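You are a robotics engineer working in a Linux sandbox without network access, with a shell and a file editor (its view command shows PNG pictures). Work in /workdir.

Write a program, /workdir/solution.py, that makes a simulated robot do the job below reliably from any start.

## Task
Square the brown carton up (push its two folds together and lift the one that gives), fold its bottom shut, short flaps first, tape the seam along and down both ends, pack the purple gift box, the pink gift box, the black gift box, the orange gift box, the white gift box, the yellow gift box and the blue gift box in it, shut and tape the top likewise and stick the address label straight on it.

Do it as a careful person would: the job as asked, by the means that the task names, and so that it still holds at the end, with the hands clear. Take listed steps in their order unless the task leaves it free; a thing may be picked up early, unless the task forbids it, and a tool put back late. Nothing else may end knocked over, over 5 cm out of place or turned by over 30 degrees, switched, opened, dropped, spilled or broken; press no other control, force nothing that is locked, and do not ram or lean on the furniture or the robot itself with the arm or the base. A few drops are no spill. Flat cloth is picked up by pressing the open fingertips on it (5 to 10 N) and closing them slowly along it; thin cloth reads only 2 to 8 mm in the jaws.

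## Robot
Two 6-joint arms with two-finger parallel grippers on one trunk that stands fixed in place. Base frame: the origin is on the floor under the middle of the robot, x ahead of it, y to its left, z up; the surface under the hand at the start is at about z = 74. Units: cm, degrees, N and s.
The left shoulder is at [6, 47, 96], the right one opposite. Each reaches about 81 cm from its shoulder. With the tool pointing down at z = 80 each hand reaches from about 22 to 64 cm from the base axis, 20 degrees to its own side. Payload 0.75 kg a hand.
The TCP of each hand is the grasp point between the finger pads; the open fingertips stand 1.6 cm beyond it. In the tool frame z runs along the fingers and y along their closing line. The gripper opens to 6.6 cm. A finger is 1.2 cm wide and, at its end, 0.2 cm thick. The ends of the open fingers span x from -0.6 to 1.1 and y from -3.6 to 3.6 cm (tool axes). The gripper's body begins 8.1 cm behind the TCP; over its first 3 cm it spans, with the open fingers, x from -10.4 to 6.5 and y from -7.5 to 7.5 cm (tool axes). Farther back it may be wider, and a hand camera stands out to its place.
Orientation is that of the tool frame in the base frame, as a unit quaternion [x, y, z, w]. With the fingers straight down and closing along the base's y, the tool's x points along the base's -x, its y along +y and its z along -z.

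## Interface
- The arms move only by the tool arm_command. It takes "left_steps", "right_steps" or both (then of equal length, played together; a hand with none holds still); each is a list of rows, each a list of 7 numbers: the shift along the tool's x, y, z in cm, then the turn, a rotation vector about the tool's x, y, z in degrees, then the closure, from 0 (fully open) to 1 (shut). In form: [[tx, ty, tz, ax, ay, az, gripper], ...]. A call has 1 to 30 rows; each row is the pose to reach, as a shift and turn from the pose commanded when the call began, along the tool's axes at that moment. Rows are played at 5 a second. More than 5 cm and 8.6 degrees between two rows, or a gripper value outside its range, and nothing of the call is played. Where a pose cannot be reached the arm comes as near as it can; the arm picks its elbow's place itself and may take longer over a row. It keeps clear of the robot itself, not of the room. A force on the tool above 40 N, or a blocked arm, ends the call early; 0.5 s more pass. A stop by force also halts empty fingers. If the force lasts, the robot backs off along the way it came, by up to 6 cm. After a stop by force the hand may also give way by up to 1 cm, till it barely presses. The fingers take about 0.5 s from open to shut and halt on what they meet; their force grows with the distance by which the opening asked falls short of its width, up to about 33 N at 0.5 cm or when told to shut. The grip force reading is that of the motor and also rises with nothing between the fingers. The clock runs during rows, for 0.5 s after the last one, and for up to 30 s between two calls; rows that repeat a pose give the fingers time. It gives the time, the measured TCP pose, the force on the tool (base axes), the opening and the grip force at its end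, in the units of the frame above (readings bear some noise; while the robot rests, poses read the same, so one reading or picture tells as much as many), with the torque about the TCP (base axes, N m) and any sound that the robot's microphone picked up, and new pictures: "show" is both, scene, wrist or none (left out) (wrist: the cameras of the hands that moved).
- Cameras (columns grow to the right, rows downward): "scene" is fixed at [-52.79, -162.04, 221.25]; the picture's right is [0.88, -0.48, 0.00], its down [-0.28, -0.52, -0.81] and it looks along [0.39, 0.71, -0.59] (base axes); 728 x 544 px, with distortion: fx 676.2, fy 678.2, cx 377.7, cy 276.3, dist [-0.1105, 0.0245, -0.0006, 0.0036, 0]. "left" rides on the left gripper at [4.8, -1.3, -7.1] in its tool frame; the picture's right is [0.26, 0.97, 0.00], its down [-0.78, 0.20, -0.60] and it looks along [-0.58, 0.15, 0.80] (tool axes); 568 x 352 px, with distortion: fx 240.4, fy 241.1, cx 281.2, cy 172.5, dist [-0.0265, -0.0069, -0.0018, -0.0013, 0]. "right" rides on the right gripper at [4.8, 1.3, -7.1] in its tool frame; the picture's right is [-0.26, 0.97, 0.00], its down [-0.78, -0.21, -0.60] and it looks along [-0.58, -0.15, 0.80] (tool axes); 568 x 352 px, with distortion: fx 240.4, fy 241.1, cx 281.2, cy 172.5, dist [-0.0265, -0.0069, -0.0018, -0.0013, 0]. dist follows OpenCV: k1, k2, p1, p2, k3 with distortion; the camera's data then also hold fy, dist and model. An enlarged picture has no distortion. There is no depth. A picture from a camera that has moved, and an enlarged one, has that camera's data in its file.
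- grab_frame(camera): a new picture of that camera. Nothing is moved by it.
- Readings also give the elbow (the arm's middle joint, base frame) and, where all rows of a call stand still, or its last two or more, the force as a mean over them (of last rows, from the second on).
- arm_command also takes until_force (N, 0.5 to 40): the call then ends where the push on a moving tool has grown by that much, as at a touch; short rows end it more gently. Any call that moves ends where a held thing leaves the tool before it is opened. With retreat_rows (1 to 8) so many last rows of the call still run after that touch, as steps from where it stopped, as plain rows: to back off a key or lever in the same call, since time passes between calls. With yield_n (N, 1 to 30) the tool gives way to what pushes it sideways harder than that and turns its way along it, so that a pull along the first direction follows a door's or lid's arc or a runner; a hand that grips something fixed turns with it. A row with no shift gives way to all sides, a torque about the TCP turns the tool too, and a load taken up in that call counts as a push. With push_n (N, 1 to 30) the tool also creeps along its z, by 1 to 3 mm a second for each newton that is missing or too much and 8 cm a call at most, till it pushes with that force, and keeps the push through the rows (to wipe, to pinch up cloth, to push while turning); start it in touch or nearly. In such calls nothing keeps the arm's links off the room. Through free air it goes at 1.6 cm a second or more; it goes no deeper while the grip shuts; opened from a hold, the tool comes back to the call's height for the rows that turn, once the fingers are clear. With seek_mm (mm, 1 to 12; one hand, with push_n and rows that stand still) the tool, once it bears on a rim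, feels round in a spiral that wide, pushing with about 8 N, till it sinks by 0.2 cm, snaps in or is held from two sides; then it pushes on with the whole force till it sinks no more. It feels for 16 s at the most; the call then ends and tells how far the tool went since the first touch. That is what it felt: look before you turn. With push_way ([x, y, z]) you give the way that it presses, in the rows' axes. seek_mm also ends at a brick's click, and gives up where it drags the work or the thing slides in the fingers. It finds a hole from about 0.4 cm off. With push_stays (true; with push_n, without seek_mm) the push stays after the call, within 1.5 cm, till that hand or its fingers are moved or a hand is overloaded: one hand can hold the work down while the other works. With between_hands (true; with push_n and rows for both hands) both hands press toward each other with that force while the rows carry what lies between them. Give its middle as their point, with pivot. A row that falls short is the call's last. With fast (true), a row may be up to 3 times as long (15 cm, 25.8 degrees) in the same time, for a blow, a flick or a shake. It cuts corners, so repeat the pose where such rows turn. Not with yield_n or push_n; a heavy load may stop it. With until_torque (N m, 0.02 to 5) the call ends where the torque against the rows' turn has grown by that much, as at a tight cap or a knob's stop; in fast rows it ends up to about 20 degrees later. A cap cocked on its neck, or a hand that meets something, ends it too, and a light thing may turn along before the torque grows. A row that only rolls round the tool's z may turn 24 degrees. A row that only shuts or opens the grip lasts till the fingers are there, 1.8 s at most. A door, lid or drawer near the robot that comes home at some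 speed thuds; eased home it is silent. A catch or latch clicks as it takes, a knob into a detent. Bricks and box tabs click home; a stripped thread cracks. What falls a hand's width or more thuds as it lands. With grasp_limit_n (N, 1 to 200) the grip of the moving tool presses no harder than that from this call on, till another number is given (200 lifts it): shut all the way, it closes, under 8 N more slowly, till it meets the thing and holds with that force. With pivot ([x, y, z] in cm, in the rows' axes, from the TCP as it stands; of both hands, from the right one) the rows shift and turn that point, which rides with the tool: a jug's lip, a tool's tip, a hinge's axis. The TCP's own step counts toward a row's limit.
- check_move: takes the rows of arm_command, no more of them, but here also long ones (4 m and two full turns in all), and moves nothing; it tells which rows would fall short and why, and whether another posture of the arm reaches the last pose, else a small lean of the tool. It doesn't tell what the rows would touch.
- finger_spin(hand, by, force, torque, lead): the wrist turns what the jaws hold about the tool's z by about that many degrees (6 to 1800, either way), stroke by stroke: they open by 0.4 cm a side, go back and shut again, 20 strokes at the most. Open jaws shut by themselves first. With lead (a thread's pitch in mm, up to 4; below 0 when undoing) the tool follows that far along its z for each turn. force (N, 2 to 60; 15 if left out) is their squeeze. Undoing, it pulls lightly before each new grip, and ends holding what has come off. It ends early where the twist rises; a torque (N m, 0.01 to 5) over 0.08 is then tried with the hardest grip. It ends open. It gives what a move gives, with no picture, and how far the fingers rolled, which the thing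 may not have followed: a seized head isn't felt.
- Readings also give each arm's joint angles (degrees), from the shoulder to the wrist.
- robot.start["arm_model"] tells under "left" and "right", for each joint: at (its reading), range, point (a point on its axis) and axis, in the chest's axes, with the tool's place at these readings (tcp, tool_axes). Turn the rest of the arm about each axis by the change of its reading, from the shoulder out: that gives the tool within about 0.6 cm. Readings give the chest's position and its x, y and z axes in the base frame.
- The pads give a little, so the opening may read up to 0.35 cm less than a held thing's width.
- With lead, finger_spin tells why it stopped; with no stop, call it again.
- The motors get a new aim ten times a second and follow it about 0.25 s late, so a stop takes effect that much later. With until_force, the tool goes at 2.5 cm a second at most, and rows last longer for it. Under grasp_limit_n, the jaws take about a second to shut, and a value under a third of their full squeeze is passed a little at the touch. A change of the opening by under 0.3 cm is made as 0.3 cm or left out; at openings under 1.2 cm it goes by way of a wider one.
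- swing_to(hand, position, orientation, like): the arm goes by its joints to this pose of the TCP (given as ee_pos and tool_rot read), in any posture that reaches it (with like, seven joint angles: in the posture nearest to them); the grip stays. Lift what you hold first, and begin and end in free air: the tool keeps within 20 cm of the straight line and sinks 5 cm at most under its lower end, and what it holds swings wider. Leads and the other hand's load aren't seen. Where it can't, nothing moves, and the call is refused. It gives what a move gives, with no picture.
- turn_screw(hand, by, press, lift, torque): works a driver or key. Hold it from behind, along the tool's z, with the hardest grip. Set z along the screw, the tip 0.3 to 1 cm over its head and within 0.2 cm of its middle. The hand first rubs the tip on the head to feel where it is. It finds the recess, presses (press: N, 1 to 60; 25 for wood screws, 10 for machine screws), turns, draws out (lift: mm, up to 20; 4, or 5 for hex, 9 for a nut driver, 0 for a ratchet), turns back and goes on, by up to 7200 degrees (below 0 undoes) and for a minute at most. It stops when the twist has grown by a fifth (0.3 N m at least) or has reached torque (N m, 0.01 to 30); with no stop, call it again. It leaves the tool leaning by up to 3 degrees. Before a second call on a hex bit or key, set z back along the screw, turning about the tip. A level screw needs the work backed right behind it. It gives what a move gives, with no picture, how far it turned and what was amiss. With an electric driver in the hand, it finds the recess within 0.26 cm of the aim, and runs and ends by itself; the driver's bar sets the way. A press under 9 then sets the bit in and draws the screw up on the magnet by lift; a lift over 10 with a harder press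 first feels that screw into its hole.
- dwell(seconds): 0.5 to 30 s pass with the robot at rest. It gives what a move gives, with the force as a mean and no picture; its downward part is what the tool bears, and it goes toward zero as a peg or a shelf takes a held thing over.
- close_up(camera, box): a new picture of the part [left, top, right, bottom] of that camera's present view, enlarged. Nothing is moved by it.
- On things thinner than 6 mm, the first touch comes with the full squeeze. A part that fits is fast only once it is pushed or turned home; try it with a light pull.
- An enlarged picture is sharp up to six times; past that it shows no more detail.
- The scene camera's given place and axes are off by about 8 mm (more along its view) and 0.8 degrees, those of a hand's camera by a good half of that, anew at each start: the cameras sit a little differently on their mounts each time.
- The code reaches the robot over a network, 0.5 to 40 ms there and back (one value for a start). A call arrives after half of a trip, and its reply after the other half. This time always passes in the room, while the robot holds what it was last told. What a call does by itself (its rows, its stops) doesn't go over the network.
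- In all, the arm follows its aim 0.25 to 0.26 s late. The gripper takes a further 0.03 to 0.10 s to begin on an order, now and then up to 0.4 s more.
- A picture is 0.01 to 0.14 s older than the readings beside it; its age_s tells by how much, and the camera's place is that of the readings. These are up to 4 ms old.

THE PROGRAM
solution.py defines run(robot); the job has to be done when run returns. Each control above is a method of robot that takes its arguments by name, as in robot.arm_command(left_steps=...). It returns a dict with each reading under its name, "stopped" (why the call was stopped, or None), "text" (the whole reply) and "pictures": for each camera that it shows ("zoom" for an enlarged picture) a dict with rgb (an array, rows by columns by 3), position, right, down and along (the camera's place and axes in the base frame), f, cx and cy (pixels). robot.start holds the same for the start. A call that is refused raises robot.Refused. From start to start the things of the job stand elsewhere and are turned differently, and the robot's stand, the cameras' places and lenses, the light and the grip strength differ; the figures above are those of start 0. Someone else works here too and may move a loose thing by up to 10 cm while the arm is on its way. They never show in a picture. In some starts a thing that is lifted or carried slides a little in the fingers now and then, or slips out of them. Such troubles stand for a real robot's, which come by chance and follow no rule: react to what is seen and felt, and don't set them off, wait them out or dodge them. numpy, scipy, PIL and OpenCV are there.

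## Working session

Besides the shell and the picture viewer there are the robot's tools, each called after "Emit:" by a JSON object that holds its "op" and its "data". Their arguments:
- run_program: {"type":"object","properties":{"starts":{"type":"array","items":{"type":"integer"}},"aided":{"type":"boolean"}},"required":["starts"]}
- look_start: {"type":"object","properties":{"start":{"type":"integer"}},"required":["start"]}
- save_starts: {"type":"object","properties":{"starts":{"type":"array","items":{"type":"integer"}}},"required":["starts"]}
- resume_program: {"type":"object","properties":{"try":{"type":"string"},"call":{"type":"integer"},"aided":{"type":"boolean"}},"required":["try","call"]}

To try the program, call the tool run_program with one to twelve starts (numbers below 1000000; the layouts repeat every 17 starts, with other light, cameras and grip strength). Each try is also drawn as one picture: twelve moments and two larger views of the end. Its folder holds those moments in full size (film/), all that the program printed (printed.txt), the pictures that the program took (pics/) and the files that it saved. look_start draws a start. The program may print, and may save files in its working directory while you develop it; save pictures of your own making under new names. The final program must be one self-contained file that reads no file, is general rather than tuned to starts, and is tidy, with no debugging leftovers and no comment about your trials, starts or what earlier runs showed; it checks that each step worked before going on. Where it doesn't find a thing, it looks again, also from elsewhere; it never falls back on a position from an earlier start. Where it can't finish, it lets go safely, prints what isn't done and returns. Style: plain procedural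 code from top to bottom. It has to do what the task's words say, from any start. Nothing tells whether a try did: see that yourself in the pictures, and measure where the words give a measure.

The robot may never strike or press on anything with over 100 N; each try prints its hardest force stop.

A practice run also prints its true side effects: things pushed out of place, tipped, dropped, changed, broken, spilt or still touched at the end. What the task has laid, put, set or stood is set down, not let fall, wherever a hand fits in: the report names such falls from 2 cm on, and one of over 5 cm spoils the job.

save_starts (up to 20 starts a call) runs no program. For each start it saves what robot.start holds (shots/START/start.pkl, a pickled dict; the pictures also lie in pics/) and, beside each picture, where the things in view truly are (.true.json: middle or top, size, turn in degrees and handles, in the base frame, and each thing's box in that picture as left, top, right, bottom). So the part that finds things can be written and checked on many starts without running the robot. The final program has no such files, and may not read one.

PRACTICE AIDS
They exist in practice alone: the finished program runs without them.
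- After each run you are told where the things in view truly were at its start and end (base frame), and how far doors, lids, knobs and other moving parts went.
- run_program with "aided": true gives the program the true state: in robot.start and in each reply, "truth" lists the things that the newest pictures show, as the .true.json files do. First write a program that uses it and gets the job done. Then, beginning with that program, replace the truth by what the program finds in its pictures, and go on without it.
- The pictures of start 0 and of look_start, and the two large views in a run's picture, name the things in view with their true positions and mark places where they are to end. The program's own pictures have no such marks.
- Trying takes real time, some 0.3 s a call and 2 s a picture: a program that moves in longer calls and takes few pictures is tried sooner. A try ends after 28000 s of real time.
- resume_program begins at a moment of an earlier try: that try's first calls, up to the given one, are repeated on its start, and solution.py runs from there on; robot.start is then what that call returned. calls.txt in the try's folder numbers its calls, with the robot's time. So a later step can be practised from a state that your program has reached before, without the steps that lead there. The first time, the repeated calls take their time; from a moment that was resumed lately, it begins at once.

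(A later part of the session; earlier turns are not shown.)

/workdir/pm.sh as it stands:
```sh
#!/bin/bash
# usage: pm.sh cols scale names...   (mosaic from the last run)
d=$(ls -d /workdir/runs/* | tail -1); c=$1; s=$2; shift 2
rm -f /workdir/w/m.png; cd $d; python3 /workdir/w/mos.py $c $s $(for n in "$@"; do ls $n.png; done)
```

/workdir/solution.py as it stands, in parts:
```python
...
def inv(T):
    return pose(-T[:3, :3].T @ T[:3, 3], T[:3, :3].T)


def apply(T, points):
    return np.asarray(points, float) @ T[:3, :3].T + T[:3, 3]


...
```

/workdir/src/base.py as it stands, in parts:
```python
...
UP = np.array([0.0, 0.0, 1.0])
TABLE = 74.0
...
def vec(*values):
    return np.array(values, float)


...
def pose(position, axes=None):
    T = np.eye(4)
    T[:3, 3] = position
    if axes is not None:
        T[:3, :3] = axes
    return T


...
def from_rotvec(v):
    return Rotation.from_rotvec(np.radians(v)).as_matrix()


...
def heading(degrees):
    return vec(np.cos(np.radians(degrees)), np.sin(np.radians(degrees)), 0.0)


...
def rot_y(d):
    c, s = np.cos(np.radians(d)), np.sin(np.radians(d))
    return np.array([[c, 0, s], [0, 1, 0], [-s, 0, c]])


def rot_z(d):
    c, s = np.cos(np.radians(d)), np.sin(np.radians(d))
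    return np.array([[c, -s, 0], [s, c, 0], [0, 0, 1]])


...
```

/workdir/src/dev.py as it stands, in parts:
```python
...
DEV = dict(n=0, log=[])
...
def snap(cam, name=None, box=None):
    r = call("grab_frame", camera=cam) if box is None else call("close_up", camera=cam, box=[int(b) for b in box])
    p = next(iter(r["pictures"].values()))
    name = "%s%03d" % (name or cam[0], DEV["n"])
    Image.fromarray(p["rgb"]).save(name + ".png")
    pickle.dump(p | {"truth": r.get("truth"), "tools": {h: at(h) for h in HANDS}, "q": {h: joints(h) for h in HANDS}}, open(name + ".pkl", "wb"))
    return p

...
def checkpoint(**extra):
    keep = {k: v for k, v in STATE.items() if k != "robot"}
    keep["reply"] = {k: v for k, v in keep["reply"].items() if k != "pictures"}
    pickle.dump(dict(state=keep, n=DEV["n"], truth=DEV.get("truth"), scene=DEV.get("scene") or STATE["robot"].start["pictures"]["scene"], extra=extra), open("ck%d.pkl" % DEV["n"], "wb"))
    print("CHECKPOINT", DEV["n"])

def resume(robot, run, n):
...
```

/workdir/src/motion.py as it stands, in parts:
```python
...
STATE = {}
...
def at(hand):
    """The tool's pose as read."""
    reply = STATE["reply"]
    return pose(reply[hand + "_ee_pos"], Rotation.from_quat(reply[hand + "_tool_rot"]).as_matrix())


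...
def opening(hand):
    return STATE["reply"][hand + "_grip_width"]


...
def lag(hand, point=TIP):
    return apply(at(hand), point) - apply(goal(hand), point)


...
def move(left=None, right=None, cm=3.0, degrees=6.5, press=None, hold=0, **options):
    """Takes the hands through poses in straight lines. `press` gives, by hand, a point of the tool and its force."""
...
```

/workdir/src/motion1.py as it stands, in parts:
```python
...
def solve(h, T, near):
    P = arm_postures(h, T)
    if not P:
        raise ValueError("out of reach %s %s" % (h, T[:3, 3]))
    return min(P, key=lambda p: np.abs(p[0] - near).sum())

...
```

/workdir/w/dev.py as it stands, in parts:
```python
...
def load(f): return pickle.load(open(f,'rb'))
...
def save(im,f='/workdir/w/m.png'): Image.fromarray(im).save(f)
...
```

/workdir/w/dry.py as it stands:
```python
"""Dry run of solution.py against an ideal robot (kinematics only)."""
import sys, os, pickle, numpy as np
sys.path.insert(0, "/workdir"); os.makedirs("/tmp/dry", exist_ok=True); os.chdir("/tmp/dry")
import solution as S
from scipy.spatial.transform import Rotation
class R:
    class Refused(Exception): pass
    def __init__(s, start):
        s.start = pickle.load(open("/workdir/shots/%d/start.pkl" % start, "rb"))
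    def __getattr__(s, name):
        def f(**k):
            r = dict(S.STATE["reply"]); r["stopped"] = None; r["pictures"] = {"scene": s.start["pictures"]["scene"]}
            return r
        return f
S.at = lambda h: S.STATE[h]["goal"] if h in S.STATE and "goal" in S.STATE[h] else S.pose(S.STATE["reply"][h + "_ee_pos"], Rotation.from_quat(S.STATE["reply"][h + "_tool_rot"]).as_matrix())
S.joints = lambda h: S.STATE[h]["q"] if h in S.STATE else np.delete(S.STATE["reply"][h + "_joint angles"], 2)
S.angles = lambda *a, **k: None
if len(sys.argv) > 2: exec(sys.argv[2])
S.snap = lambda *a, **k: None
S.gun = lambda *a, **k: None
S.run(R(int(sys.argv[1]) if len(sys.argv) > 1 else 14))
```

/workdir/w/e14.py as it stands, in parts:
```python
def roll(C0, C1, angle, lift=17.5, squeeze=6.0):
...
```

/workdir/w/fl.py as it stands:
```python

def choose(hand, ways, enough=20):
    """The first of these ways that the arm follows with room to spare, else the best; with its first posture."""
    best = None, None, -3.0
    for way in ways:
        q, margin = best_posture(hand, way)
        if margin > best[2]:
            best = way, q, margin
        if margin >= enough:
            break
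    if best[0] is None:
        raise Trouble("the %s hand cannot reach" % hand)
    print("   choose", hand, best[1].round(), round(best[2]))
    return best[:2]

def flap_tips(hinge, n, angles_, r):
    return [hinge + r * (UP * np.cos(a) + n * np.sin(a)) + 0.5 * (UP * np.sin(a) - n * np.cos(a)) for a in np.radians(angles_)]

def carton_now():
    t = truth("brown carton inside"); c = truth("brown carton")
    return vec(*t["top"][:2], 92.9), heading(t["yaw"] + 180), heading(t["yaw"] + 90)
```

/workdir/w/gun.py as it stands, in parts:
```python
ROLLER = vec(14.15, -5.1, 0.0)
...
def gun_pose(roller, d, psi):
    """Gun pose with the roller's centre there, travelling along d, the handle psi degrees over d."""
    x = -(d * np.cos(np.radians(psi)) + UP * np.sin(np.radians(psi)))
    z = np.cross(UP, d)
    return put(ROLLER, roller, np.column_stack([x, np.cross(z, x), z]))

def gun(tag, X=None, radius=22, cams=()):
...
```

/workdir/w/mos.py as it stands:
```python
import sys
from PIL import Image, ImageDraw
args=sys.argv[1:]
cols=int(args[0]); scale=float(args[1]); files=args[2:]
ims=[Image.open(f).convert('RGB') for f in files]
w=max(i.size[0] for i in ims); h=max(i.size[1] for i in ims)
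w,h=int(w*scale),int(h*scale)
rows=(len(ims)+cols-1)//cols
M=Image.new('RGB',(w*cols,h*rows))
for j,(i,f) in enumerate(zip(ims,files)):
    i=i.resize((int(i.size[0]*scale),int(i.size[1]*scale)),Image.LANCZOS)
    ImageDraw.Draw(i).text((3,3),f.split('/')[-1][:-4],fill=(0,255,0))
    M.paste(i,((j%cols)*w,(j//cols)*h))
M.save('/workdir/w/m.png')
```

View /workdir/w/m.png

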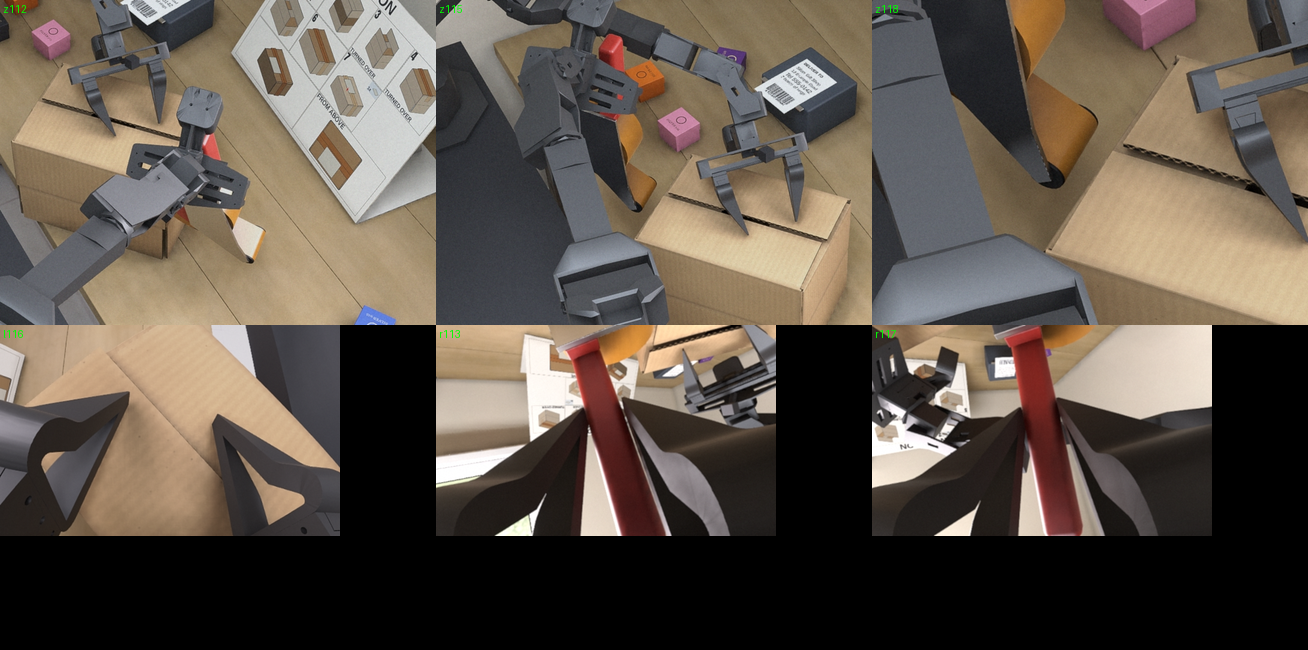

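```bash
cd /workdir && cat w/dev.py; cat > w/t12.py <<'EOF'
import sys; sys.path.insert(0,"/workdir")
from solution import *
for f in ("z112","r113","z115","l116","r117","z118"):
    p = pickle.load(open("runs/044_start14/%s.pkl" % f,"rb"))
    t = p["truth"]; t = t["things"] if isinstance(t, dict) else t
    print(f, [x["name"] for x in t][:20], p["tools"]["right"][:3,3])
T = p["tools"]["right"]
print(apply(inv(T), (25.2,13.2,101.7)))
print(T)
EOF
python3 w/t12.py; ls runs/044_start14/pics | head -30
```

```text
import sys,pickle,glob,json; sys.path.insert(0,'/workdir/src')
exec(open('/workdir/src/base.py').read()); exec(open('/workdir/src/motion0.py').read())
def load(f): return pickle.load(open(f,'rb'))
def rect(p,origin,ex,ey,xr,yr,res=0.03):
    xs=np.arange(xr[0],xr[1],res); ys=np.arange(yr[1],yr[0],-res)
    X,Y=np.meshgrid(xs,ys)
    P=origin+X[...,None]*ex+Y[...,None]*ey
    uv=project(p,P.reshape(-1,3)).reshape(X.shape+(2,)).astype(np.float32)
    return cv2.remap(p['rgb'],uv[...,0],uv[...,1],cv2.INTER_LINEAR)
def grid(im,xr,yr,res=0.03,step=1):
    im=im.copy()
    for x in np.arange(np.ceil(xr[0]),xr[1],step):
        u=int((x-xr[0])/res); im[::4,u]=(0,255,255); cv2.putText(im,'%g'%x,(u+1,10),0,0.35,(255,255,255))
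    for y in np.arange(np.ceil(yr[0])+step,yr[1],step):
        v=int((yr[1]-y)/res); im[v,::4]=(0,255,255); cv2.putText(im,'%g'%y,(0,v-1),0,0.35,(255,255,255))
    return im
def save(im,f='/workdir/w/m.png'): Image.fromarray(im).save(f)
from scipy.optimize import least_squares
def campose(p): return pose(p['position'],np.column_stack([p['right'],p['down'],p['along']]))
def with_pose(p,T): return p|{'position':T[:3,3],'right':T[:3,0],'down':T[:3,1],'along':T[:3,2]}
def delta(x): return pose(x[:3],from_rotvec(x[3:6]))
def corners(t):
    s=np.array(t['size'])/2
    return np.array([[i,j,k] for i in(-1,1) for j in(-1,1) for k in(-1,1)])*s@rot_z(t['yaw']).T+t['centre']
def things(p):
    t=p['truth']; return t['things'] if isinstance(t,dict) else t
def cuboid_edges(T,size,eye):
    s=np.array(size)/2; e=apply(inv(T),eye); out=[]
    for a in range(3):
        b,c=(a+1)%3,(a+2)%3
        for i in(-1,1):
            for j in(-1,1):
                if e[b]*i>s[b] or e[c]*j>s[c]:
                    P=np.zeros((2,3)); P[:,a]=(-s[a],s[a]); P[:,b]=i*s[b]; P[:,c]=j*s[c]; out.append(apply(T,P))
    return out
def sample(img,uv):
    sh=uv.shape[:-1]; m=uv.reshape(-1,sh[-1],2).astype(np.float32)
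    return cv2.remap(img,m[...,0],m[...,1],cv2.INTER_LINEAR,borderMode=cv2.BORDER_REPLICATE).reshape(sh+img.shape[2:])
def fit_cam(p,segs,x0,radii=(8,5,3,2,2),mask=None):
    img=np.sqrt(cv2.GaussianBlur(p['rgb'].astype(np.float32),(0,0),0.7)); H,W=img.shape[:2]
    segs=np.array(segs); t=np.linspace(.15,.85,6)[None,:,None]
    P=(segs[:,:1]*(1-t)+segs[:,1:]*t).reshape(-1,3); D=np.repeat(segs[:,1]-segs[:,0],6,0)*0.01
    x=x0.copy(); cam=lambda x: with_pose(p,campose(p)@delta(x))
    for R in radii:
        c=cam(x); uv=project(c,P); d=project(c,P+D)-uv; d/=np.linalg.norm(d,axis=1)[:,None]; n=d[:,::-1]*[1,-1]
        ok=((P-c['position'])@c['along']>3)&(uv[:,0]>3)&(uv[:,0]<W-3)&(uv[:,1]>3)&(uv[:,1]<H-3)
        ok&=np.linalg.norm(((P-c['position'])/((P-c['position'])@c['along'])[:,None]),axis=1)<1.9
        if mask is not None: ok&=sample(mask,uv[None])[0]<0.1
        if ok.sum()<20: return x,9,0,None
        s=np.arange(-R-1,R+1.01,.5)
        prof=sum(sample(img,uv[:,None]+n[:,None]*s[None,:,None]+d[:,None]*k) for k in(-1,0,1))/3
        g=np.linalg.norm(prof[:,2:]-prof[:,:-2],axis=2); s=s[1:-1]
        j=np.argmax((g*np.exp(-.5*(s/R)**2))[:,1:-1],1)+1; r=np.arange(len(j))
        a,b,cc=g[r,j-1],g[r,j],g[r,j+1]
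        off=s[j]+np.clip(.25*(a-cc)/np.minimum(a-2*b+cc,-1e-6),-.5,.5); ok&=b>0.5
        tgt=uv+n*off[:,None]
        f=lambda x: np.r_[((project(cam(x),P[ok])-tgt[ok])*n[ok]).sum(1),x*0.05]
        r=least_squares(f,x,loss='cauchy',f_scale=max(.4,R/5)); x=r.x
    return x,np.median(np.abs(r.fun)),ok.sum(),r.jac.T@r.jac
def jac(h,q):
    e,w,T=arm_frames(h,q); s=SIDE[h]; waist=rot_z(-s*q[0]); fore=waist@rot_y(q[1]+q[2]); f2=fore@rot_z(-s*q[3])
    ax=np.array([-s*UP,waist[:,1],waist[:,1],-s*fore[:,2],f2[:,1],-s*T[:3,2]]); pts=np.array([SHOULDER[h],SHOULDER[h],e,w,w,w])
    return ax,pts,e,w,T
def grav(h,q):
    ax,pts,e,w,T=jac(h,q); sh=SHOULDER[h]
    ms=[(0.8,sh+(e-sh)*.7,1),(0.75,e+(w-e)*.6,2),(0.9,apply(T,vec(-1,0,-13)),5)]
    return np.array([sum(np.cross((c-pts[j])/100,-UP*9.81*m)@ax[j] for m,c,k in ms if k>=j) for j in range(6)])
z112 ['brown carton', 'purple gift box', 'brown carton inside', 'pink gift box', 'black gift box', 'orange gift box', 'white gift box', 'yellow gift box', 'blue gift box', 'address label', 'brown carton right bottom flap', 'brown carton back bottom flap', 'brown carton front bottom flap', 'brown carton right wall', 'brown carton back wall', 'brown carton left bottom flap'] [ 38.78 -27.78 104.46]
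r113 ['brown carton', 'purple gift box', 'brown carton inside', 'pink gift box', 'black gift box', 'orange gift box', 'white gift box', 'yellow gift box', 'blue gift box', 'address label', 'brown carton right bottom flap', 'brown carton back bottom flap', 'brown carton front bottom flap', 'brown carton right wall', 'brown carton back wall', 'brown carton left bottom flap'] [ 38.78 -27.78 104.46]
z115 ['brown carton', 'purple gift box', 'brown carton inside', 'pink gift box', 'black gift box', 'orange gift box', 'white gift box', 'yellow gift box', 'blue gift box', 'address label', 'brown carton right bottom flap', 'brown carton back bottom flap', 'brown carton front bottom flap', 'brown carton right wall', 'brown carton back wall', 'brown carton left bottom flap'] [ 25.11   9.58 110.53]
l116 ['brown carton', 'purple gift box', 'brown carton inside', 'pink gift box', 'black gift box', 'orange gift box', 'white gift box', 'yellow gift box', 'blue gift box', 'address label', 'brown carton right bottom flap', 'brown carton back bottom flap', 'brown carton front bottom flap', 'brown carton right wall', 'brown carton back wall', 'brown carton left bottom flap'] [ 25.11   9.58 110.53]
r117 ['brown carton', 'purple gift box', 'brown carton inside', 'pink gift box', 'black gift box', 'orange gift box', 'white gift box', 'yellow gift box', 'blue gift box', 'address label', 'brown carton right bottom flap', 'brown carton back bottom flap', 'brown carton front bottom flap', 'brown carton right wall', 'brown carton back wall', 'brown carton left bottom flap'] [ 25.11   9.58 110.53]
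z118 ['brown carton', 'purple gift box', 'brown carton inside', 'pink gift box', 'black gift box', 'orange gift box', 'white gift box', 'yellow gift box', 'blue gift box', 'address label', 'brown carton right bottom flap', 'brown carton back bottom flap', 'brown carton front bottom flap', 'brown carton right wall', 'brown carton back wall', 'brown carton left bottom flap'] [ 25.11   9.58 110.53]
[4.88 2.34 7.86]
[[ -0.54  -0.65   0.54  25.11]
 [ -0.42   0.76   0.5    9.58]
 [ -0.73   0.04  -0.68 110.53]
 [  0.     0.     0.     1.  ]]
141_right.json
141_right.png
142_zoom.json
142_zoom.png
143_right.json
143_right.png
145_zoom.json
145_zoom.png
146_left.json
146_left.png
147_right.json
147_right.png
148_zoom.json
148_zoom.png
```

```bash
cd /workdir && cat > w/e25.py <<'EOF'

def trial(robot):
    resume(robot, 44, 118)
    mid = vec(36.5, -5.0, 92.9); u = heading(130); v = heading(40)
    K = pose((4.88, 2.34, 7.86), rot_y(123) @ np.diag([-1.0, 1.0, -1.0])); M = inv(K); RP = apply(K, ROLLER)
    STATE["right"]["load"] = (apply(K, (2, 0, 0)), 4.5 * UP)
    P = lambda a, c, psi, b=0: gun_pose(mid + a * u + b * v + c * UP, -u, psi) @ M
    def look(tag):
        r = apply(at("right"), RP) - mid
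        print(DEV["n"], tag, "roller", np.array([r @ u, r @ v, r[2]]).round(1), "lag", lag("right", RP).round(1), "F", np.round(STATE["reply"]["right_wrist_force"]), "w", opening("right"))
        gun(tag, mid + (r @ u) * u, 13)
    move(right=P(16, -4.5, 85)); look("pre")
    move(right=P(13.0, -4.5, 85), cm=0.7); look("touch")
    move(right=P(11.8, -4.5, 85), cm=0.7); look("press")
    checkpoint()
    move(right=P(11.8, -1, 85), cm=0.7); look("up")
    move(right=[P(12, 0.3, 82), P(12, 0.7, 78), P(11, 0.3, 72), P(9.5, 0.2, 70)], cm=0.7); look("over")
    checkpoint()
    move(right=P(9.5, 4, 70), cm=0.7); look("lift")
    snap("right")
EOF
./mk.sh src/base.py src/motion.py src/dev.py w/fl.py w/gun.py w/e25.py
python3 w/dry.py 14 | grep -i troub
```

```text
447 /workdir/solution.py
```

Emit:
{"op": "resume_program", "data": {"try": "044_start14", "call": 118, "aided": true}}

```text
start 14: the program ran to its end; ended at 180 s after 13 calls; force stops 0; side effects: order carton back bottom is still touched; order carton front bottom is still touched; order gun is still touched; picture: runs/045_start14/film.png
truly, at the start (base frame, cm): brown carton middle [45.9, 2.7, 74.2], turned -89.0 degrees; purple gift box middle [57.8, 40.5, 75.9], turned -136.0 degrees; brown carton inside top [41.4, 2.6, 82.8], turned -89.0 degrees; pink gift box middle [43.4, 30.6, 75.9], turned -79.0 degrees; black gift box middle [35.3, 38.9, 75.9], turned 1.0 degrees; orange gift box middle [43.5, 44.0, 75.9], turned 94.0 degrees; white gift box middle [33.1, -46.1, 75.9], turned 173.0 degrees; yellow gift box middle [46.2, -47.7, 75.9], turned 86.0 degrees; blue gift box middle [57.9, -45.5, 75.9], turned 121.0 degrees; address label middle [62.5, 25.3, 81.5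], turned -79.0 degrees; brown carton left bottom flap middle [36.9, 6.1, 74.9], turned to 0.0 degrees (shut 90.0, open 0.0); brown carton back bottom flap middle [36.8, -14.4, 75.2], turned to 0.0 degrees (shut 90.0, open 0.0); brown carton left wall middle [45.9, 6.2, 74.9], turned to 2.0 degrees (shut 90.0, open 0.0); brown carton right bottom flap middle [37.2, -17.9, 74.5], turned to -0.0 degrees (shut 90.0, open 0.0); brown carton front bottom flap middle [36.5, 2.5, 74.2], turned to 0.0 degrees (shut 90.0, open 0.0); brown carton back wall middle [46.2, -14.3, 75.2], turned to 178.0 degrees (shut 90.0, open 0.0)
truly, at the end (base frame, cm): brown carton middle [29.8, -10.5, 87.6], turned -50.0 degrees; purple gift box middle [57.8, 40.5, 75.9], turned -136.0 degrees; brown carton inside top [36.5, -5.0, 92.1], turned -50.0 degrees; black gift box middle [35.3, 38.9, 75.9], turned 1.0 degrees; white gift box middle [33.1, -46.1, 75.9], turned 173.0 degrees; yellow gift box middle [46.2, -47.7, 75.9], turned 86.0 degrees; blue gift box middle [57.6, -46.4, 75.9], turned 121.0 degrees; address label middle [62.5, 25.3, 81.5], turned -79.0 degrees; brown carton right bottom flap middle [41.9, -11.2, 92.3], turned to 90.2 degrees (shut 90.0, open 0.0); brown carton back bottom flap middle [40.3, -2.7, 93.1], turned to 85.1 degrees (shut 90.0, open 0.0); brown carton front bottom flap middle [33.2, -7.8, 92.7], turned to 90.3 degrees (shut 90.0, open 0.0); brown carton right wall middle [44.5, -14.6, 87.6], turned to 87.7 degrees (shut 90.0, open 0.0); brown carton back wall middle [43.7, 0.0, 87.6], turned to 92.3 degrees (shut 90.0, open 0.0); brown carton left bottom flap middle [31.6, 0.7, 92.3], turned to 90.8 degrees (shut 90.0, open 0.0); red tape gun middle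 [30.4, 2.6, 112.6], turned 155.0 degrees; brown carton left wall middle [29.0, 4.2, 87.6], turned to 87.7 degrees (shut 90.0, open 0.0)
truly, parts that move: brown carton left bottom flap turns from 90 (shut) to 0 (open) degrees: 0 at the start, 0 to 90.8 on the way, 90.8 at the end; brown carton back bottom flap turns from 90 (shut) to 0 (open) degrees: 0 at the start, 0 to 85.2 on the way, 85.1 at the end; brown carton left wall turns from 90 (shut) to 0 (open) degrees: 2 at the start, 2 to 87.7 on the way, 87.7 at the end; brown carton right bottom flap turns from 90 (shut) to 0 (open) degrees: -0 at the start, -0 to 90.2 on the way, 90.2 at the end; brown carton front bottom flap turns from 90 (shut) to 0 (open) degrees: 0 at the start, 0 to 90.3 on the way, 90.3 at the end; brown carton back wall turns from 90 (shut) to 0 (open) degrees: 178 at the start, 92.3 to 178 on the way, 92.3 at the end; brown carton right wall turns from 90 (shut) to 0 (open) degrees: 87.7 at the start, 87.7 to 87.7 on the way, 87.7 at the end
119 pre roller [16.1  0.8 -3.7] lag [0.6 0.6 0.8] F [ -3. -11. -10.] w 2.16
121 touch roller [13.3  0.7 -4.1] lag [0.3 0.6 0.4] F [ 3. 12.  2.] w 2.16
123 press roller [13.   0.5 -4.1] lag [-0.3  1.2  0.4] F [ 4. 13.  2.] w 2.16
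CHECKPOINT 124
125 up roller [12.8  0.5 -0.2] lag [-0.3  1.1  0.8] F [ -5. -10. -12.] w 2.16
127 over roller [10.6  0.6  1.4] lag [-0.3  1.2  1.2] F [6. 7. 4.] w 2.16
CHECKPOINT 128
129 lift roller [10.2  0.5  4.9] lag [-0.1  0.8  0.9] F [ -5.  -8. -11.] w 2.16
```

```bash
cd /workdir && ./pm.sh 3 0.6 'z*'
```

```text
(no output)
```

View /workdir/w/m.png

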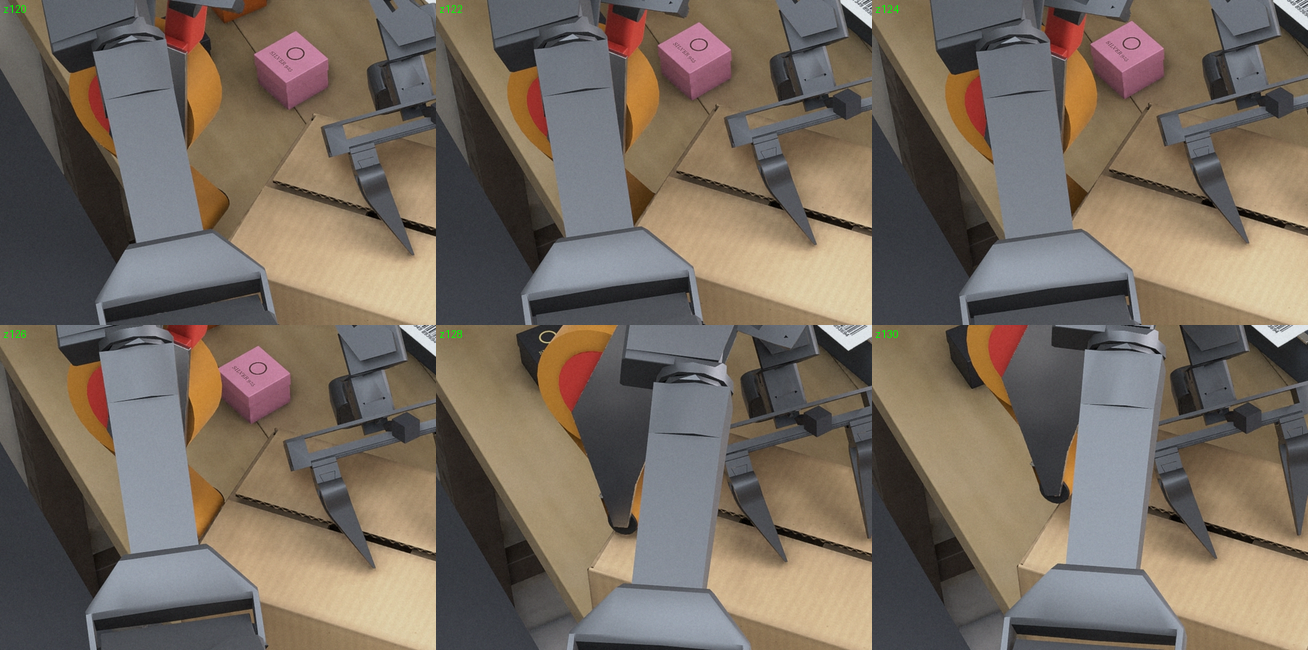

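```bash
cd /workdir && sed -n '/^def project/,/^$/p;/^def ray/,/^$/p' src/motion0.py; grep -h -A0 '"red tape gun"' -r shots/*/pics/*true.json | head -0; python3 - <<'EOF'
import json,glob,pickle
for s in range(17):
    for f in glob.glob('/workdir/shots/%d/pics/*true.json'%s):
        t=json.load(open(f))['things']
        g=[x for x in t if 'gun' in x['name']]
        if g: print(s,f[-20:],g[0]); break
p=pickle.load(open('/workdir/runs/045_start14/r131.pkl','rb'))
print({k:v for k,v in p.items() if k not in('rgb','truth','tools','q')})
EOF
ls runs/003_start13/*.pkl runs/004_start15/*.pkl runs/024_start14/*.pkl runs/025_start14/*.pkl| tr '\n' ' '
```

```text
def project(p, X):
    d = np.atleast_2d(X) - p["position"]
    z = d @ p["along"]
    x, y = d @ p["right"] / z, d @ p["down"] / z
    if "dist" in p:
        k1, k2, p1, p2, k3 = p["dist"]
        r2 = x * x + y * y
        g = 1 + r2 * (k1 + r2 * (k2 + r2 * k3))
        x, y = x * g + 2 * p1 * x * y + p2 * (r2 + 2 * x * x), y * g + p1 * (r2 + 2 * y * y) + 2 * p2 * x * y
    return np.column_stack([p["cx"] + p["f"] * x, p["cy"] + p.get("fy", p["f"]) * y])

1 /000_scene.true.json {'name': 'red tape gun', 'centre': [41.3, -39.7, 76.9], 'size': [30.7, 12.5, 5.8], 'yaw': 7.0, 'tilt': 0, 'foot_top_z': [74.0, 79.8], 'handles': [[32.3, -42.6, 76.9]], 'box': [406, 334, 555, 439]}
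6 /000_scene.true.json {'name': 'red tape gun', 'centre': [45.6, -37.6, 76.9], 'size': [30.7, 12.5, 5.8], 'yaw': 2.0, 'tilt': 0, 'foot_top_z': [74.0, 79.8], 'handles': [[36.3, -39.7, 76.9]], 'box': [425, 336, 556, 434]}
7 /000_scene.true.json {'name': 'red tape gun', 'centre': [45.7, -32.9, 76.9], 'size': [30.7, 12.5, 5.8], 'yaw': 30.0, 'tilt': 0, 'foot_top_z': [74.0, 79.8], 'handles': [[38.4, -39.0, 76.9]], 'box': [477, 300, 549, 424]}
10 /000_scene.true.json {'name': 'red tape gun', 'centre': [43.3, -33.9, 76.9], 'size': [30.7, 12.5, 5.8], 'yaw': -6.0, 'tilt': 0, 'foot_top_z': [74.0, 79.8], 'handles': [[33.8, -34.7, 76.9]], 'box': [319, 315, 502, 398]}
12 /000_scene.true.json {'name': 'red tape gun', 'centre': [35.6, -32.6, 76.9], 'size': [30.7, 12.5, 5.8], 'yaw': 2.0, 'tilt': 0, 'foot_top_z': [74.0, 79.8], 'handles': [[26.3, -34.7, 76.9]], 'box': [403, 320, 465, 364]}
13 /000_scene.true.json {'name': 'red tape gun', 'centre': [39.9, -24.3, 76.9], 'size': [30.7, 12.5, 5.8], 'yaw': -6.0, 'tilt': 0, 'foot_top_z': [74.0, 79.8], 'handles': [[30.4, -25.0, 76.9]], 'box': [462, 243, 532, 375]}
{'position': array([ 27.67,  -7.07, 124.06]), 'right': array([-0.3935,  0.7823,  0.4828]), 'down': array([ 0.5757, -0.1998,  0.7929]), 'along': array([ 0.7169,  0.5899, -0.3717]), 'f': 240.4, 'cx': 281.2, 'cy': 172.5, 'fy': 241.1, 'dist': array([-0.0265, -0.0069, -0.0018, -0.0013,  0.    ]), 'model': 'radial', 'age_s': 0.039}
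runs/003_start13/clear.pkl runs/003_start13/gun_all.pkl runs/003_start13/gun_front.pkl runs/003_start13/h0.pkl runs/003_start13/h1.pkl runs/003_start13/h2.pkl runs/003_start13/h3.pkl runs/003_start13/h4.pkl runs/004_start15/g0.pkl runs/004_start15/g1.pkl runs/004_start15/g2.pkl runs/024_start14/ck11.pkl runs/024_start14/ck14.pkl runs/024_start14/ck17.pkl runs/024_start14/g0.pkl runs/024_start14/g1.pkl runs/024_start14/g2.pkl runs/024_start14/g3.pkl runs/024_start14/g4.pkl runs/024_start14/log.pkl runs/024_start14/z1.pkl runs/024_start14/z2.pkl runs/024_start14/z3.pkl runs/025_start14/ck21.pkl runs/025_start14/ck27.pkl runs/025_start14/ck37.pkl runs/025_start14/h1.pkl runs/025_start14/h2.pkl runs/025_start14/log.pkl runs/025_start14/z015.pkl runs/025_start14/z017.pkl runs/025_start14/z019.pkl runs/025_start14/z021.pkl runs/025_start14/z023.pkl runs/025_start14/z026.pkl runs/025_start14/z029.pkl runs/025_start14/z031.pkl runs/025_start14/z033.pkl runs/025_start14/z035.pkl runs/025_start14/z037.pkl 
```

```bash
cd /workdir && python3 - <<'EOF'
import pickle,numpy as np,cv2
from PIL import Image
tiles=[]
for s in range(17):
    st=pickle.load(open('shots/%d/start.pkl'%s,'rb')); p=st['pictures']['scene']
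    d=np.array([45,-2,76.])-p['position']; z=d@p['along']; u=p['cx']+p['f']*(d@p['right'])/z; v=p['cy']+p['f']*(d@p['down'])/z
    r=52*p['f']/z
    M=np.array([[150/r,0,150-u*150/r],[0,150/r,112-v*150/r]])
    t=cv2.warpAffine(p['rgb'],M,(300,224)); cv2.putText(t,'%d (%d,%d,%d)'%(s,*p['position']),(2,12),0,0.45,(0,255,0)); tiles.append(t)
tiles+= [tiles[0]*0]*3
Image.fromarray(np.vstack([np.hstack(tiles[i:i+5]) for i in range(0,20,5)])).save('w/m.png')
EOF
```

```text
(no output)
```

View /workdir/w/m.png

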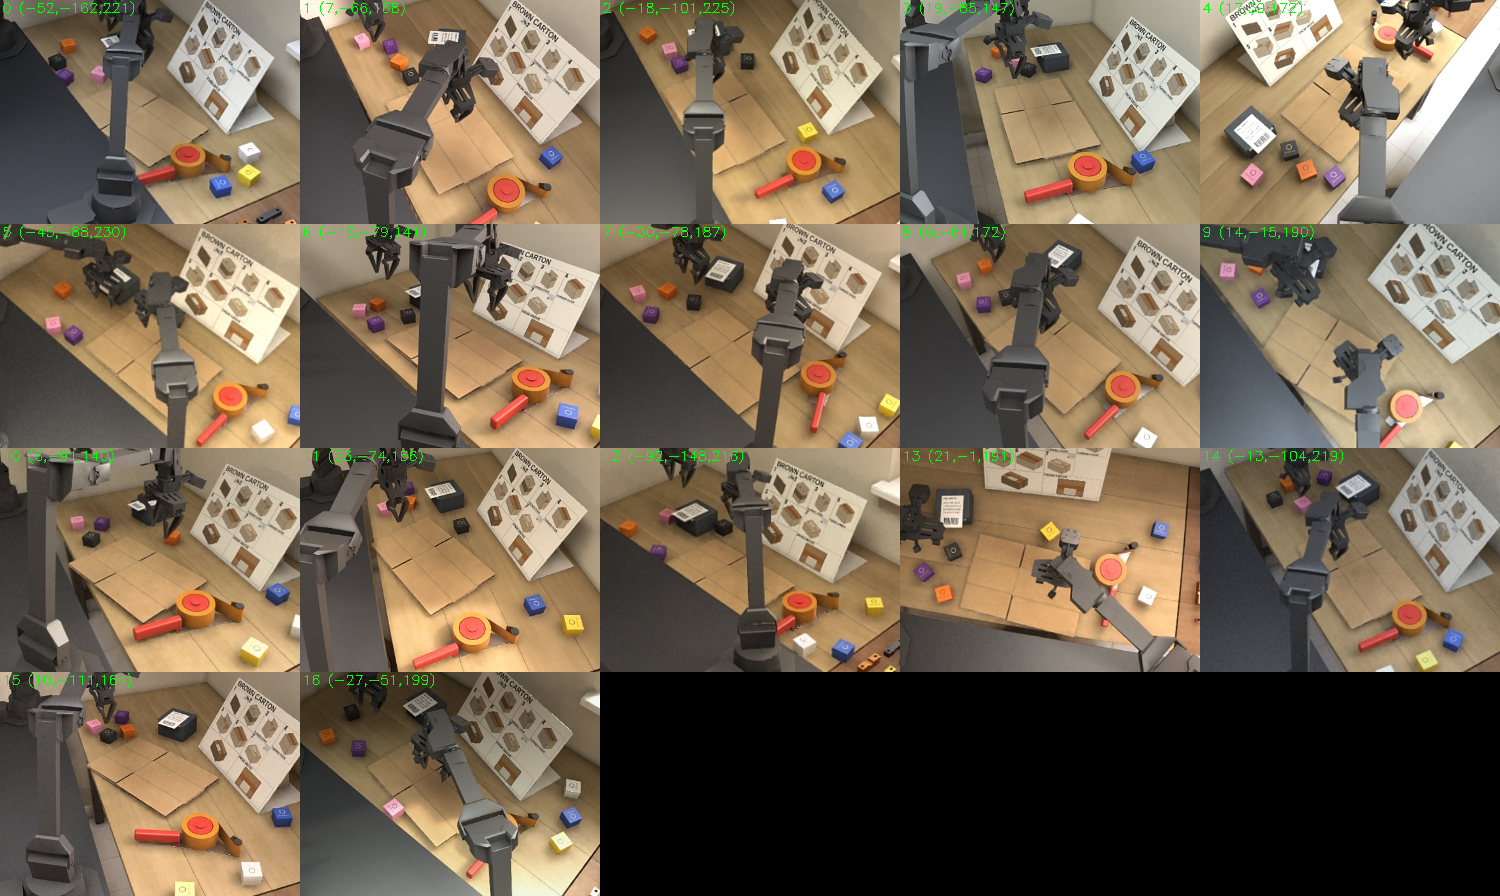

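```bash
cd /workdir && cat > src/vision.py <<'EOF'


# ---------------------------------------------------------------- pictures and solids

def view_of(picture):
    """A picture together with its camera."""
    return dict(rgb=picture["rgb"], tone=np.sqrt(cv2.GaussianBlur(picture["rgb"].astype(np.float32), (0, 0), 0.7)),
                eye=pose(picture["position"], np.column_stack([picture["right"], picture["down"], picture["along"]])),
                focal=vec(picture["f"], picture.get("fy", picture["f"])), centre=vec(picture["cx"], picture["cy"]),
                dist=np.asarray(picture.get("dist", np.zeros(5)), float), masks=[])


def project(view, points, eye=None):
    local = apply(inv(view["eye"] if eye is None else eye), np.atleast_2d(points))
    x, y = np.clip(local[:, :2] / np.maximum(local[:, 2:], 0.1), -1.7, 1.7).T
    k1, k2, p1, p2, k3 = view["dist"]
    r2 = x * x + y * y
    gain = 1 + r2 * (k1 + r2 * (k2 + r2 * k3))
    bent = np.column_stack([x * gain + 2 * p1 * x * y + p2 * (r2 + 2 * x * x), y * gain + p1 * (r2 + 2 * y * y) + 2 * p2 * x * y])
    return bent * view["focal"] + view["centre"]


def in_picture(view, points, border=3):
    local, pixels = apply(inv(view["eye"]), np.atleast_2d(points)), project(view, points)
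    size = vec(*view["rgb"].shape[1::-1])
    return ((local[:, 2] > 1) & (np.abs(local[:, :2]) < local[:, 2:] * size / view["focal"] * 1.5 + np.abs(view["centre"] - size / 2)
                                 / view["focal"] * local[:, 2:]).all(1) & (pixels > border).all(1) & (pixels < size - 1 - border).all(1))


def on_level(view, pixels, height):
    """Where the rays through these pixels meet a level plane."""
    matrix = np.array([[view["focal"][0], 0, view["centre"][0]], [0, view["focal"][1], view["centre"][1]], [0, 0, 1]])
    flat = cv2.undistortPoints(np.asarray(pixels, float).reshape(-1, 1, 2), matrix, view["dist"])[:, 0]
    rays = np.column_stack([flat, np.ones(len(flat))]) @ view["eye"][:3, :3].T
    return view["eye"][:3, 3] + rays * (height - view["eye"][2, 3]) / rays[:, 2:]


def sample(image, pixels):
    grid = pixels.reshape(-1, pixels.shape[-2], 2).astype(np.float32)
    values = cv2.remap(image, grid[..., 0], grid[..., 1], cv2.INTER_LINEAR, borderMode=cv2.BORDER_REPLICATE)
    return values.reshape(pixels.shape[:-1] + image.shape[2:])


def prism(T, outline, low, high):
    """A convex solid: the corners of its lower and upper face, anticlockwise. Over eight corners a face, it counts as round."""
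    outline = np.asarray(outline, float)
    return np.array([apply(T, np.column_stack([outline, np.full(len(outline), z)])) for z in (low, high)])


def block(T, low, high):
    return prism(T, [(low[0], low[1]), (high[0], low[1]), (high[0], high[1]), (low[0], high[1])], low[2], high[2])


def drum(T, centre, radius, low, high, corners=32):
    angles = np.linspace(0, 2 * np.pi, corners, endpoint=False)
    return prism(T, np.column_stack([np.cos(angles), np.sin(angles)]) * radius + centre[:2], low, high)


def faces_of(solid):
    """Outward normals and offsets: the sides, then the lower and the upper face."""
    low, high = solid
    cap = np.cross(low[1] - low[0], low[2] - low[1])
    normals = np.vstack([np.cross(np.roll(low, -1, 0) - low, high - low), -cap, cap])
    normals /= np.linalg.norm(normals, axis=1)[:, None]
    return normals, (normals * np.vstack([low, low[0], high[0]])).sum(1)


def hidden(points, eye, solids, skin=0.06):
    """Which points lie behind these solids."""
    out = np.zeros(len(points), bool)
    for solid in solids:
        normals, offsets = faces_of(solid)
        start, rate = normals @ eye - offsets + skin, (points - eye) @ normals.T
        cross = -start / np.where(np.abs(rate) < 1e-9, 1e-9, rate)
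        enter = np.where(rate < 0, cross, 0).max(1)
        out |= np.maximum(enter, 0) < np.where(rate >= 0, cross, 1).min(1).clip(max=1)
    return out


def edge_marks(solids, view, spacing, others=()):
    """Marks along the edges that show: the two corners (counted through all solids) that each lies between, and how far along."""
    eye, marks, first = view["eye"][:3, 3], [], 0
    for solid in solids:
        normals, offsets = faces_of(solid)
        seen, k = normals @ eye > offsets, solid.shape[1]
        for i in range(k):
            j = (i + 1) % k
            for a, b, shows in ((i, j, seen[i] or seen[k]), (k + i, k + j, seen[i] or seen[k + 1]),
                                (j, k + j, seen[i] != seen[j] if k > 8 else seen[i] or seen[j])):
                if shows:
                    marks.append((first + a, first + b))
        first += 2 * k
    corners, pairs = corners_of(solids), np.array(marks)
    lengths = np.linalg.norm(project(view, corners[pairs[:, 0]]) - project(view, corners[pairs[:, 1]]), axis=1)
    counts = np.clip(np.round(lengths / spacing), lengths > spacing / 4, 40).astype(int)
    pairs, shares = np.repeat(pairs, counts, 0), np.concatenate([(np.arange(n) + 0.5) / max(n, 1) for n in counts])
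    points = marked(corners, (pairs, shares))
    keep = in_picture(view, points)
    keep[keep] = ~hidden(points[keep], eye, list(solids) + list(others) + view["masks"])
    return pairs[keep], shares[keep]


def corners_of(solids):
    return np.concatenate([solid.reshape(-1, 3) for solid in solids])


def marked(corners, marks, further=0.0):
    pairs, shares = marks
    return corners[pairs[:, 0]] + (shares[:, None] + further) * (corners[pairs[:, 1]] - corners[pairs[:, 0]])


def edge_profiles(view, corners, marks, reach):
    """For each mark its pixel, the edge's normal there, and the colour contrast at steps along that normal."""
    pixels = project(view, marked(corners, marks))
    along = project(view, marked(corners, marks, 0.01)) - pixels
    along /= np.maximum(np.linalg.norm(along, axis=1), 1e-9)[:, None]
    normals, steps = along[:, ::-1] * (1, -1), np.arange(-reach - 1, reach + 1.01, 0.5)
    lines = pixels[:, None] + normals[:, None] * steps[None, :, None]
    tones = sum(sample(view["tone"], lines + along[:, None] * k) for k in (-1.5, 0, 1.5)) / 3
    return pixels, normals, steps[1:-1], np.linalg.norm(tones[:, 2:] - tones[:, :-2], axis=2)


def match_edges(view, corners, marks, reach):
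    """For each mark the nearest strong edge in the picture: a pixel on it, its normal and how much it counts."""
    pixels, normals, steps, contrast = edge_profiles(view, corners, marks, reach)
    peaks = (contrast[:, 1:-1] >= contrast[:, 2:]) & (contrast[:, 1:-1] >= contrast[:, :-2])
    merit = peaks * np.sqrt(contrast[:, 1:-1]) * np.exp(-0.7 * (steps[1:-1] / reach) ** 2)
    best, rows = merit.argmax(1) + 1, np.arange(len(pixels))
    before, peak, after = (contrast[rows, best + k] for k in (-1, 0, 1))
    shift = steps[best] + np.clip(0.25 * (before - after) / np.minimum(before - 2 * peak + after, -1e-6), -0.5, 0.5)
    return pixels + normals * shift[:, None], normals, np.clip((peak - 0.12) / 0.4, 0, 1) * (merit.max(1) > 0)


def fit_edges(views, model, start, spread, reaches=(8, 5, 3, 2), spacing=7, others=()):
    """Moves the numbers of a model till its edges lie on those in the views. `model` gives the solids and the cameras' poses.
    Returns the numbers, their standard errors and the share of the marks that found an edge."""
    x, spread = np.array(start, float), np.asarray(spread, float)
    for reach in reaches:
        (solids, eyes), found = model(x), []
        for k, (view, eye) in enumerate(zip(views, eyes)):
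            view = dict(view, eye=eye)
            marks = edge_marks(solids, view, spacing, others)
            if len(marks[1]):
                found.append((k, marks, *match_edges(view, corners_of(solids), marks, reach)))
        if not found:
            return x, spread, 0.0

        def misses(numbers):
            solids, eyes = model(numbers)
            corners = corners_of(solids)
            return np.concatenate([((project(views[k], marked(corners, marks), eyes[k]) - pixels) * normals).sum(1)
                                   for k, marks, pixels, normals, _ in found])

        miss, trust = misses(x), np.concatenate([item[4] for item in found])
        slopes = np.column_stack([(misses(x + 0.01 * step) - miss) / 0.01 for step in np.diag(spread)])
        change = np.zeros(len(x))
        for width in np.geomspace(reach, max(0.6, reach / 5), 6):
            weights = trust / (1 + ((miss + slopes @ change) / width) ** 2) ** 2 / 4
            stiffness = slopes.T @ (slopes * weights[:, None]) + np.eye(len(x))
            change = -np.linalg.solve(stiffness, slopes.T @ (weights * miss) + (x - start) / spread)
        x = x + change * spread
    share = np.mean((np.abs(miss + slopes @ change) < 1) & (trust > 0.3))
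    return x, np.sqrt(np.diag(np.linalg.inv(stiffness))) * spread, share


def nudge(numbers):
    """The pose of a shift and a rotation vector."""
    return pose(numbers[:3], from_rotvec(numbers[3:6]))


def flat_pose(x, y, yaw, z=TABLE):
    return pose((x, y, z), rot_z(yaw))
EOF
cat > src/shapes.py <<'EOF'


# ---------------------------------------------------------------- the things

GIFT = vec(5.0, 5.0, 3.8)
ROLLER, ROLL, HANDLE = vec(14.15, -5.1, 0.0), vec(3.7, 0.9, 0.0), vec(-9.3, -1.69, 0.0)


def gift_solid(T):
    return block(T, GIFT * (-0.5, -0.5, 0), GIFT * (0.5, 0.5, 1))


def gun_solids(T):
    """The tape gun about its middle: x from the handle to the roller, z along the roll's axis, away from the side plate."""
    return [drum(T, ROLL, 5.35, -2.4, 2.4), drum(T, ROLL, 3.7, 2.3, 2.5), drum(T, ROLLER, 1.2, -2.6, 2.6, 16),
            block(T, (-15.35, -2.85, -1.6), (-3.0, -0.53, 1.6))]
EOF
cat > w/off.py <<'EOF'
import sys, pickle, glob, json
for f in ("base", "motion", "vision", "shapes"): exec(open("/workdir/src/%s.py" % f).read())
from PIL import Image
np.set_printoptions(precision=2, suppress=True, linewidth=200)
def load(f): return pickle.load(open(glob.glob("/workdir/" + f)[0], "rb"))
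def tlist(t): return t["things"] if isinstance(t, dict) else t
def overlay(view, solids, scale=2, box=None, colour=(0, 255, 0), others=(), im=None):
    if im is None: im = cv2.resize(view["rgb"], None, fx=scale, fy=scale, interpolation=cv2.INTER_CUBIC)
    for p in project(view, marked(corners_of(solids), edge_marks(solids, view, 5 / scale * 2, others))):
        cv2.circle(im, tuple(np.round((p + 0.5) * scale - 0.5).astype(int).tolist()), 1, colour, -1)
    if box is not None: im = im[int(box[1] * scale):int(box[3] * scale), int(box[0] * scale):int(box[2] * scale)]
    return im
def mosaic(ims, cols, f="/workdir/w/m.png"):
    h = max(i.shape[0] for i in ims); w = max(i.shape[1] for i in ims)
    M = np.zeros((h * ((len(ims) + cols - 1) // cols), w * cols, 3), np.uint8)
    for k, i in enumerate(ims): M[k // cols * h:k // cols * h + i.shape[0], k % cols * w:k % cols * w + i.shape[1]] = i
    Image.fromarray(M).save(f)
def true_scene(start):
    """Correction (in the base frame) of the scene camera at this start, from the true gift boxes."""
    st = load("shots/%d/start.pkl" % start); v = view_of(st["pictures"]["scene"])
    T = json.load(open("/workdir/shots/%d/pics/000_scene.true.json" % start))["things"]
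    S = [gift_solid(flat_pose(*t["centre"][:2], t["yaw"])) for t in T if "gift" in t["name"]]
    x, e, s = fit_edges([v], lambda x: (S, [v["eye"] @ nudge(x)]), np.zeros(6), [1, 1, 1.5, 1, 1, 1], (14, 10, 7, 5, 3, 2, 2), 3)
    print("scene", x, e, s)
    return v["eye"] @ nudge(x) @ inv(v["eye"])
EOF
cat > w/t13.py <<'EOF'
exec(open("/workdir/w/off.py").read())
D = true_scene(14)
ims = []
G = flat_pose(46.2, -33.2, -3, 76.9)
vs = [view_of(load("runs/024_*/%s.pkl" % n)) for n in ("z1", "z2")]
for v in vs: v["eye"] = D @ v["eye"]
x, e, s = fit_edges(vs, lambda x: (gun_solids(G), [v["eye"] @ nudge(x) for v in vs]), np.zeros(6), [.3, .3, .3, .2, .2, .2], (20, 10, 5, 3))
print(x, s)
for v in vs:
    v["eye"] = v["eye"] @ nudge(x); ims.append(overlay(v, gun_solids(G), 1))
for n in ("g0", "g2"):
    v = view_of(load("runs/024_*/%s.pkl" % n))
    x, e, s = fit_edges([v], lambda x: (gun_solids(G), [v["eye"] @ nudge(x)]), np.zeros(6), [1, 1, 1, 2, 2, 2], (20, 14, 10, 5, 3))
    print(x, s); v["eye"] = v["eye"] @ nudge(x); ims.append(overlay(v, gun_solids(G), 1.28))
mosaic(ims, 2)
EOF
python3 w/t13.py
```

```text
scene [ 0.13 -0.12 -0.54  0.08  0.18 -0.03] [0.8  0.8  0.48 0.24 0.24 0.19] 0.8805460750853242
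[ 0.02 -0.02  0.22 -0.02 -0.04 -0.11] 0.5451936872309899
[ 0.46 -0.44  1.1  -0.5  -1.33  1.72] 0.8034682080924855
[ 0.04 -0.26  0.16  1.5   0.18  1.93] 0.544
```

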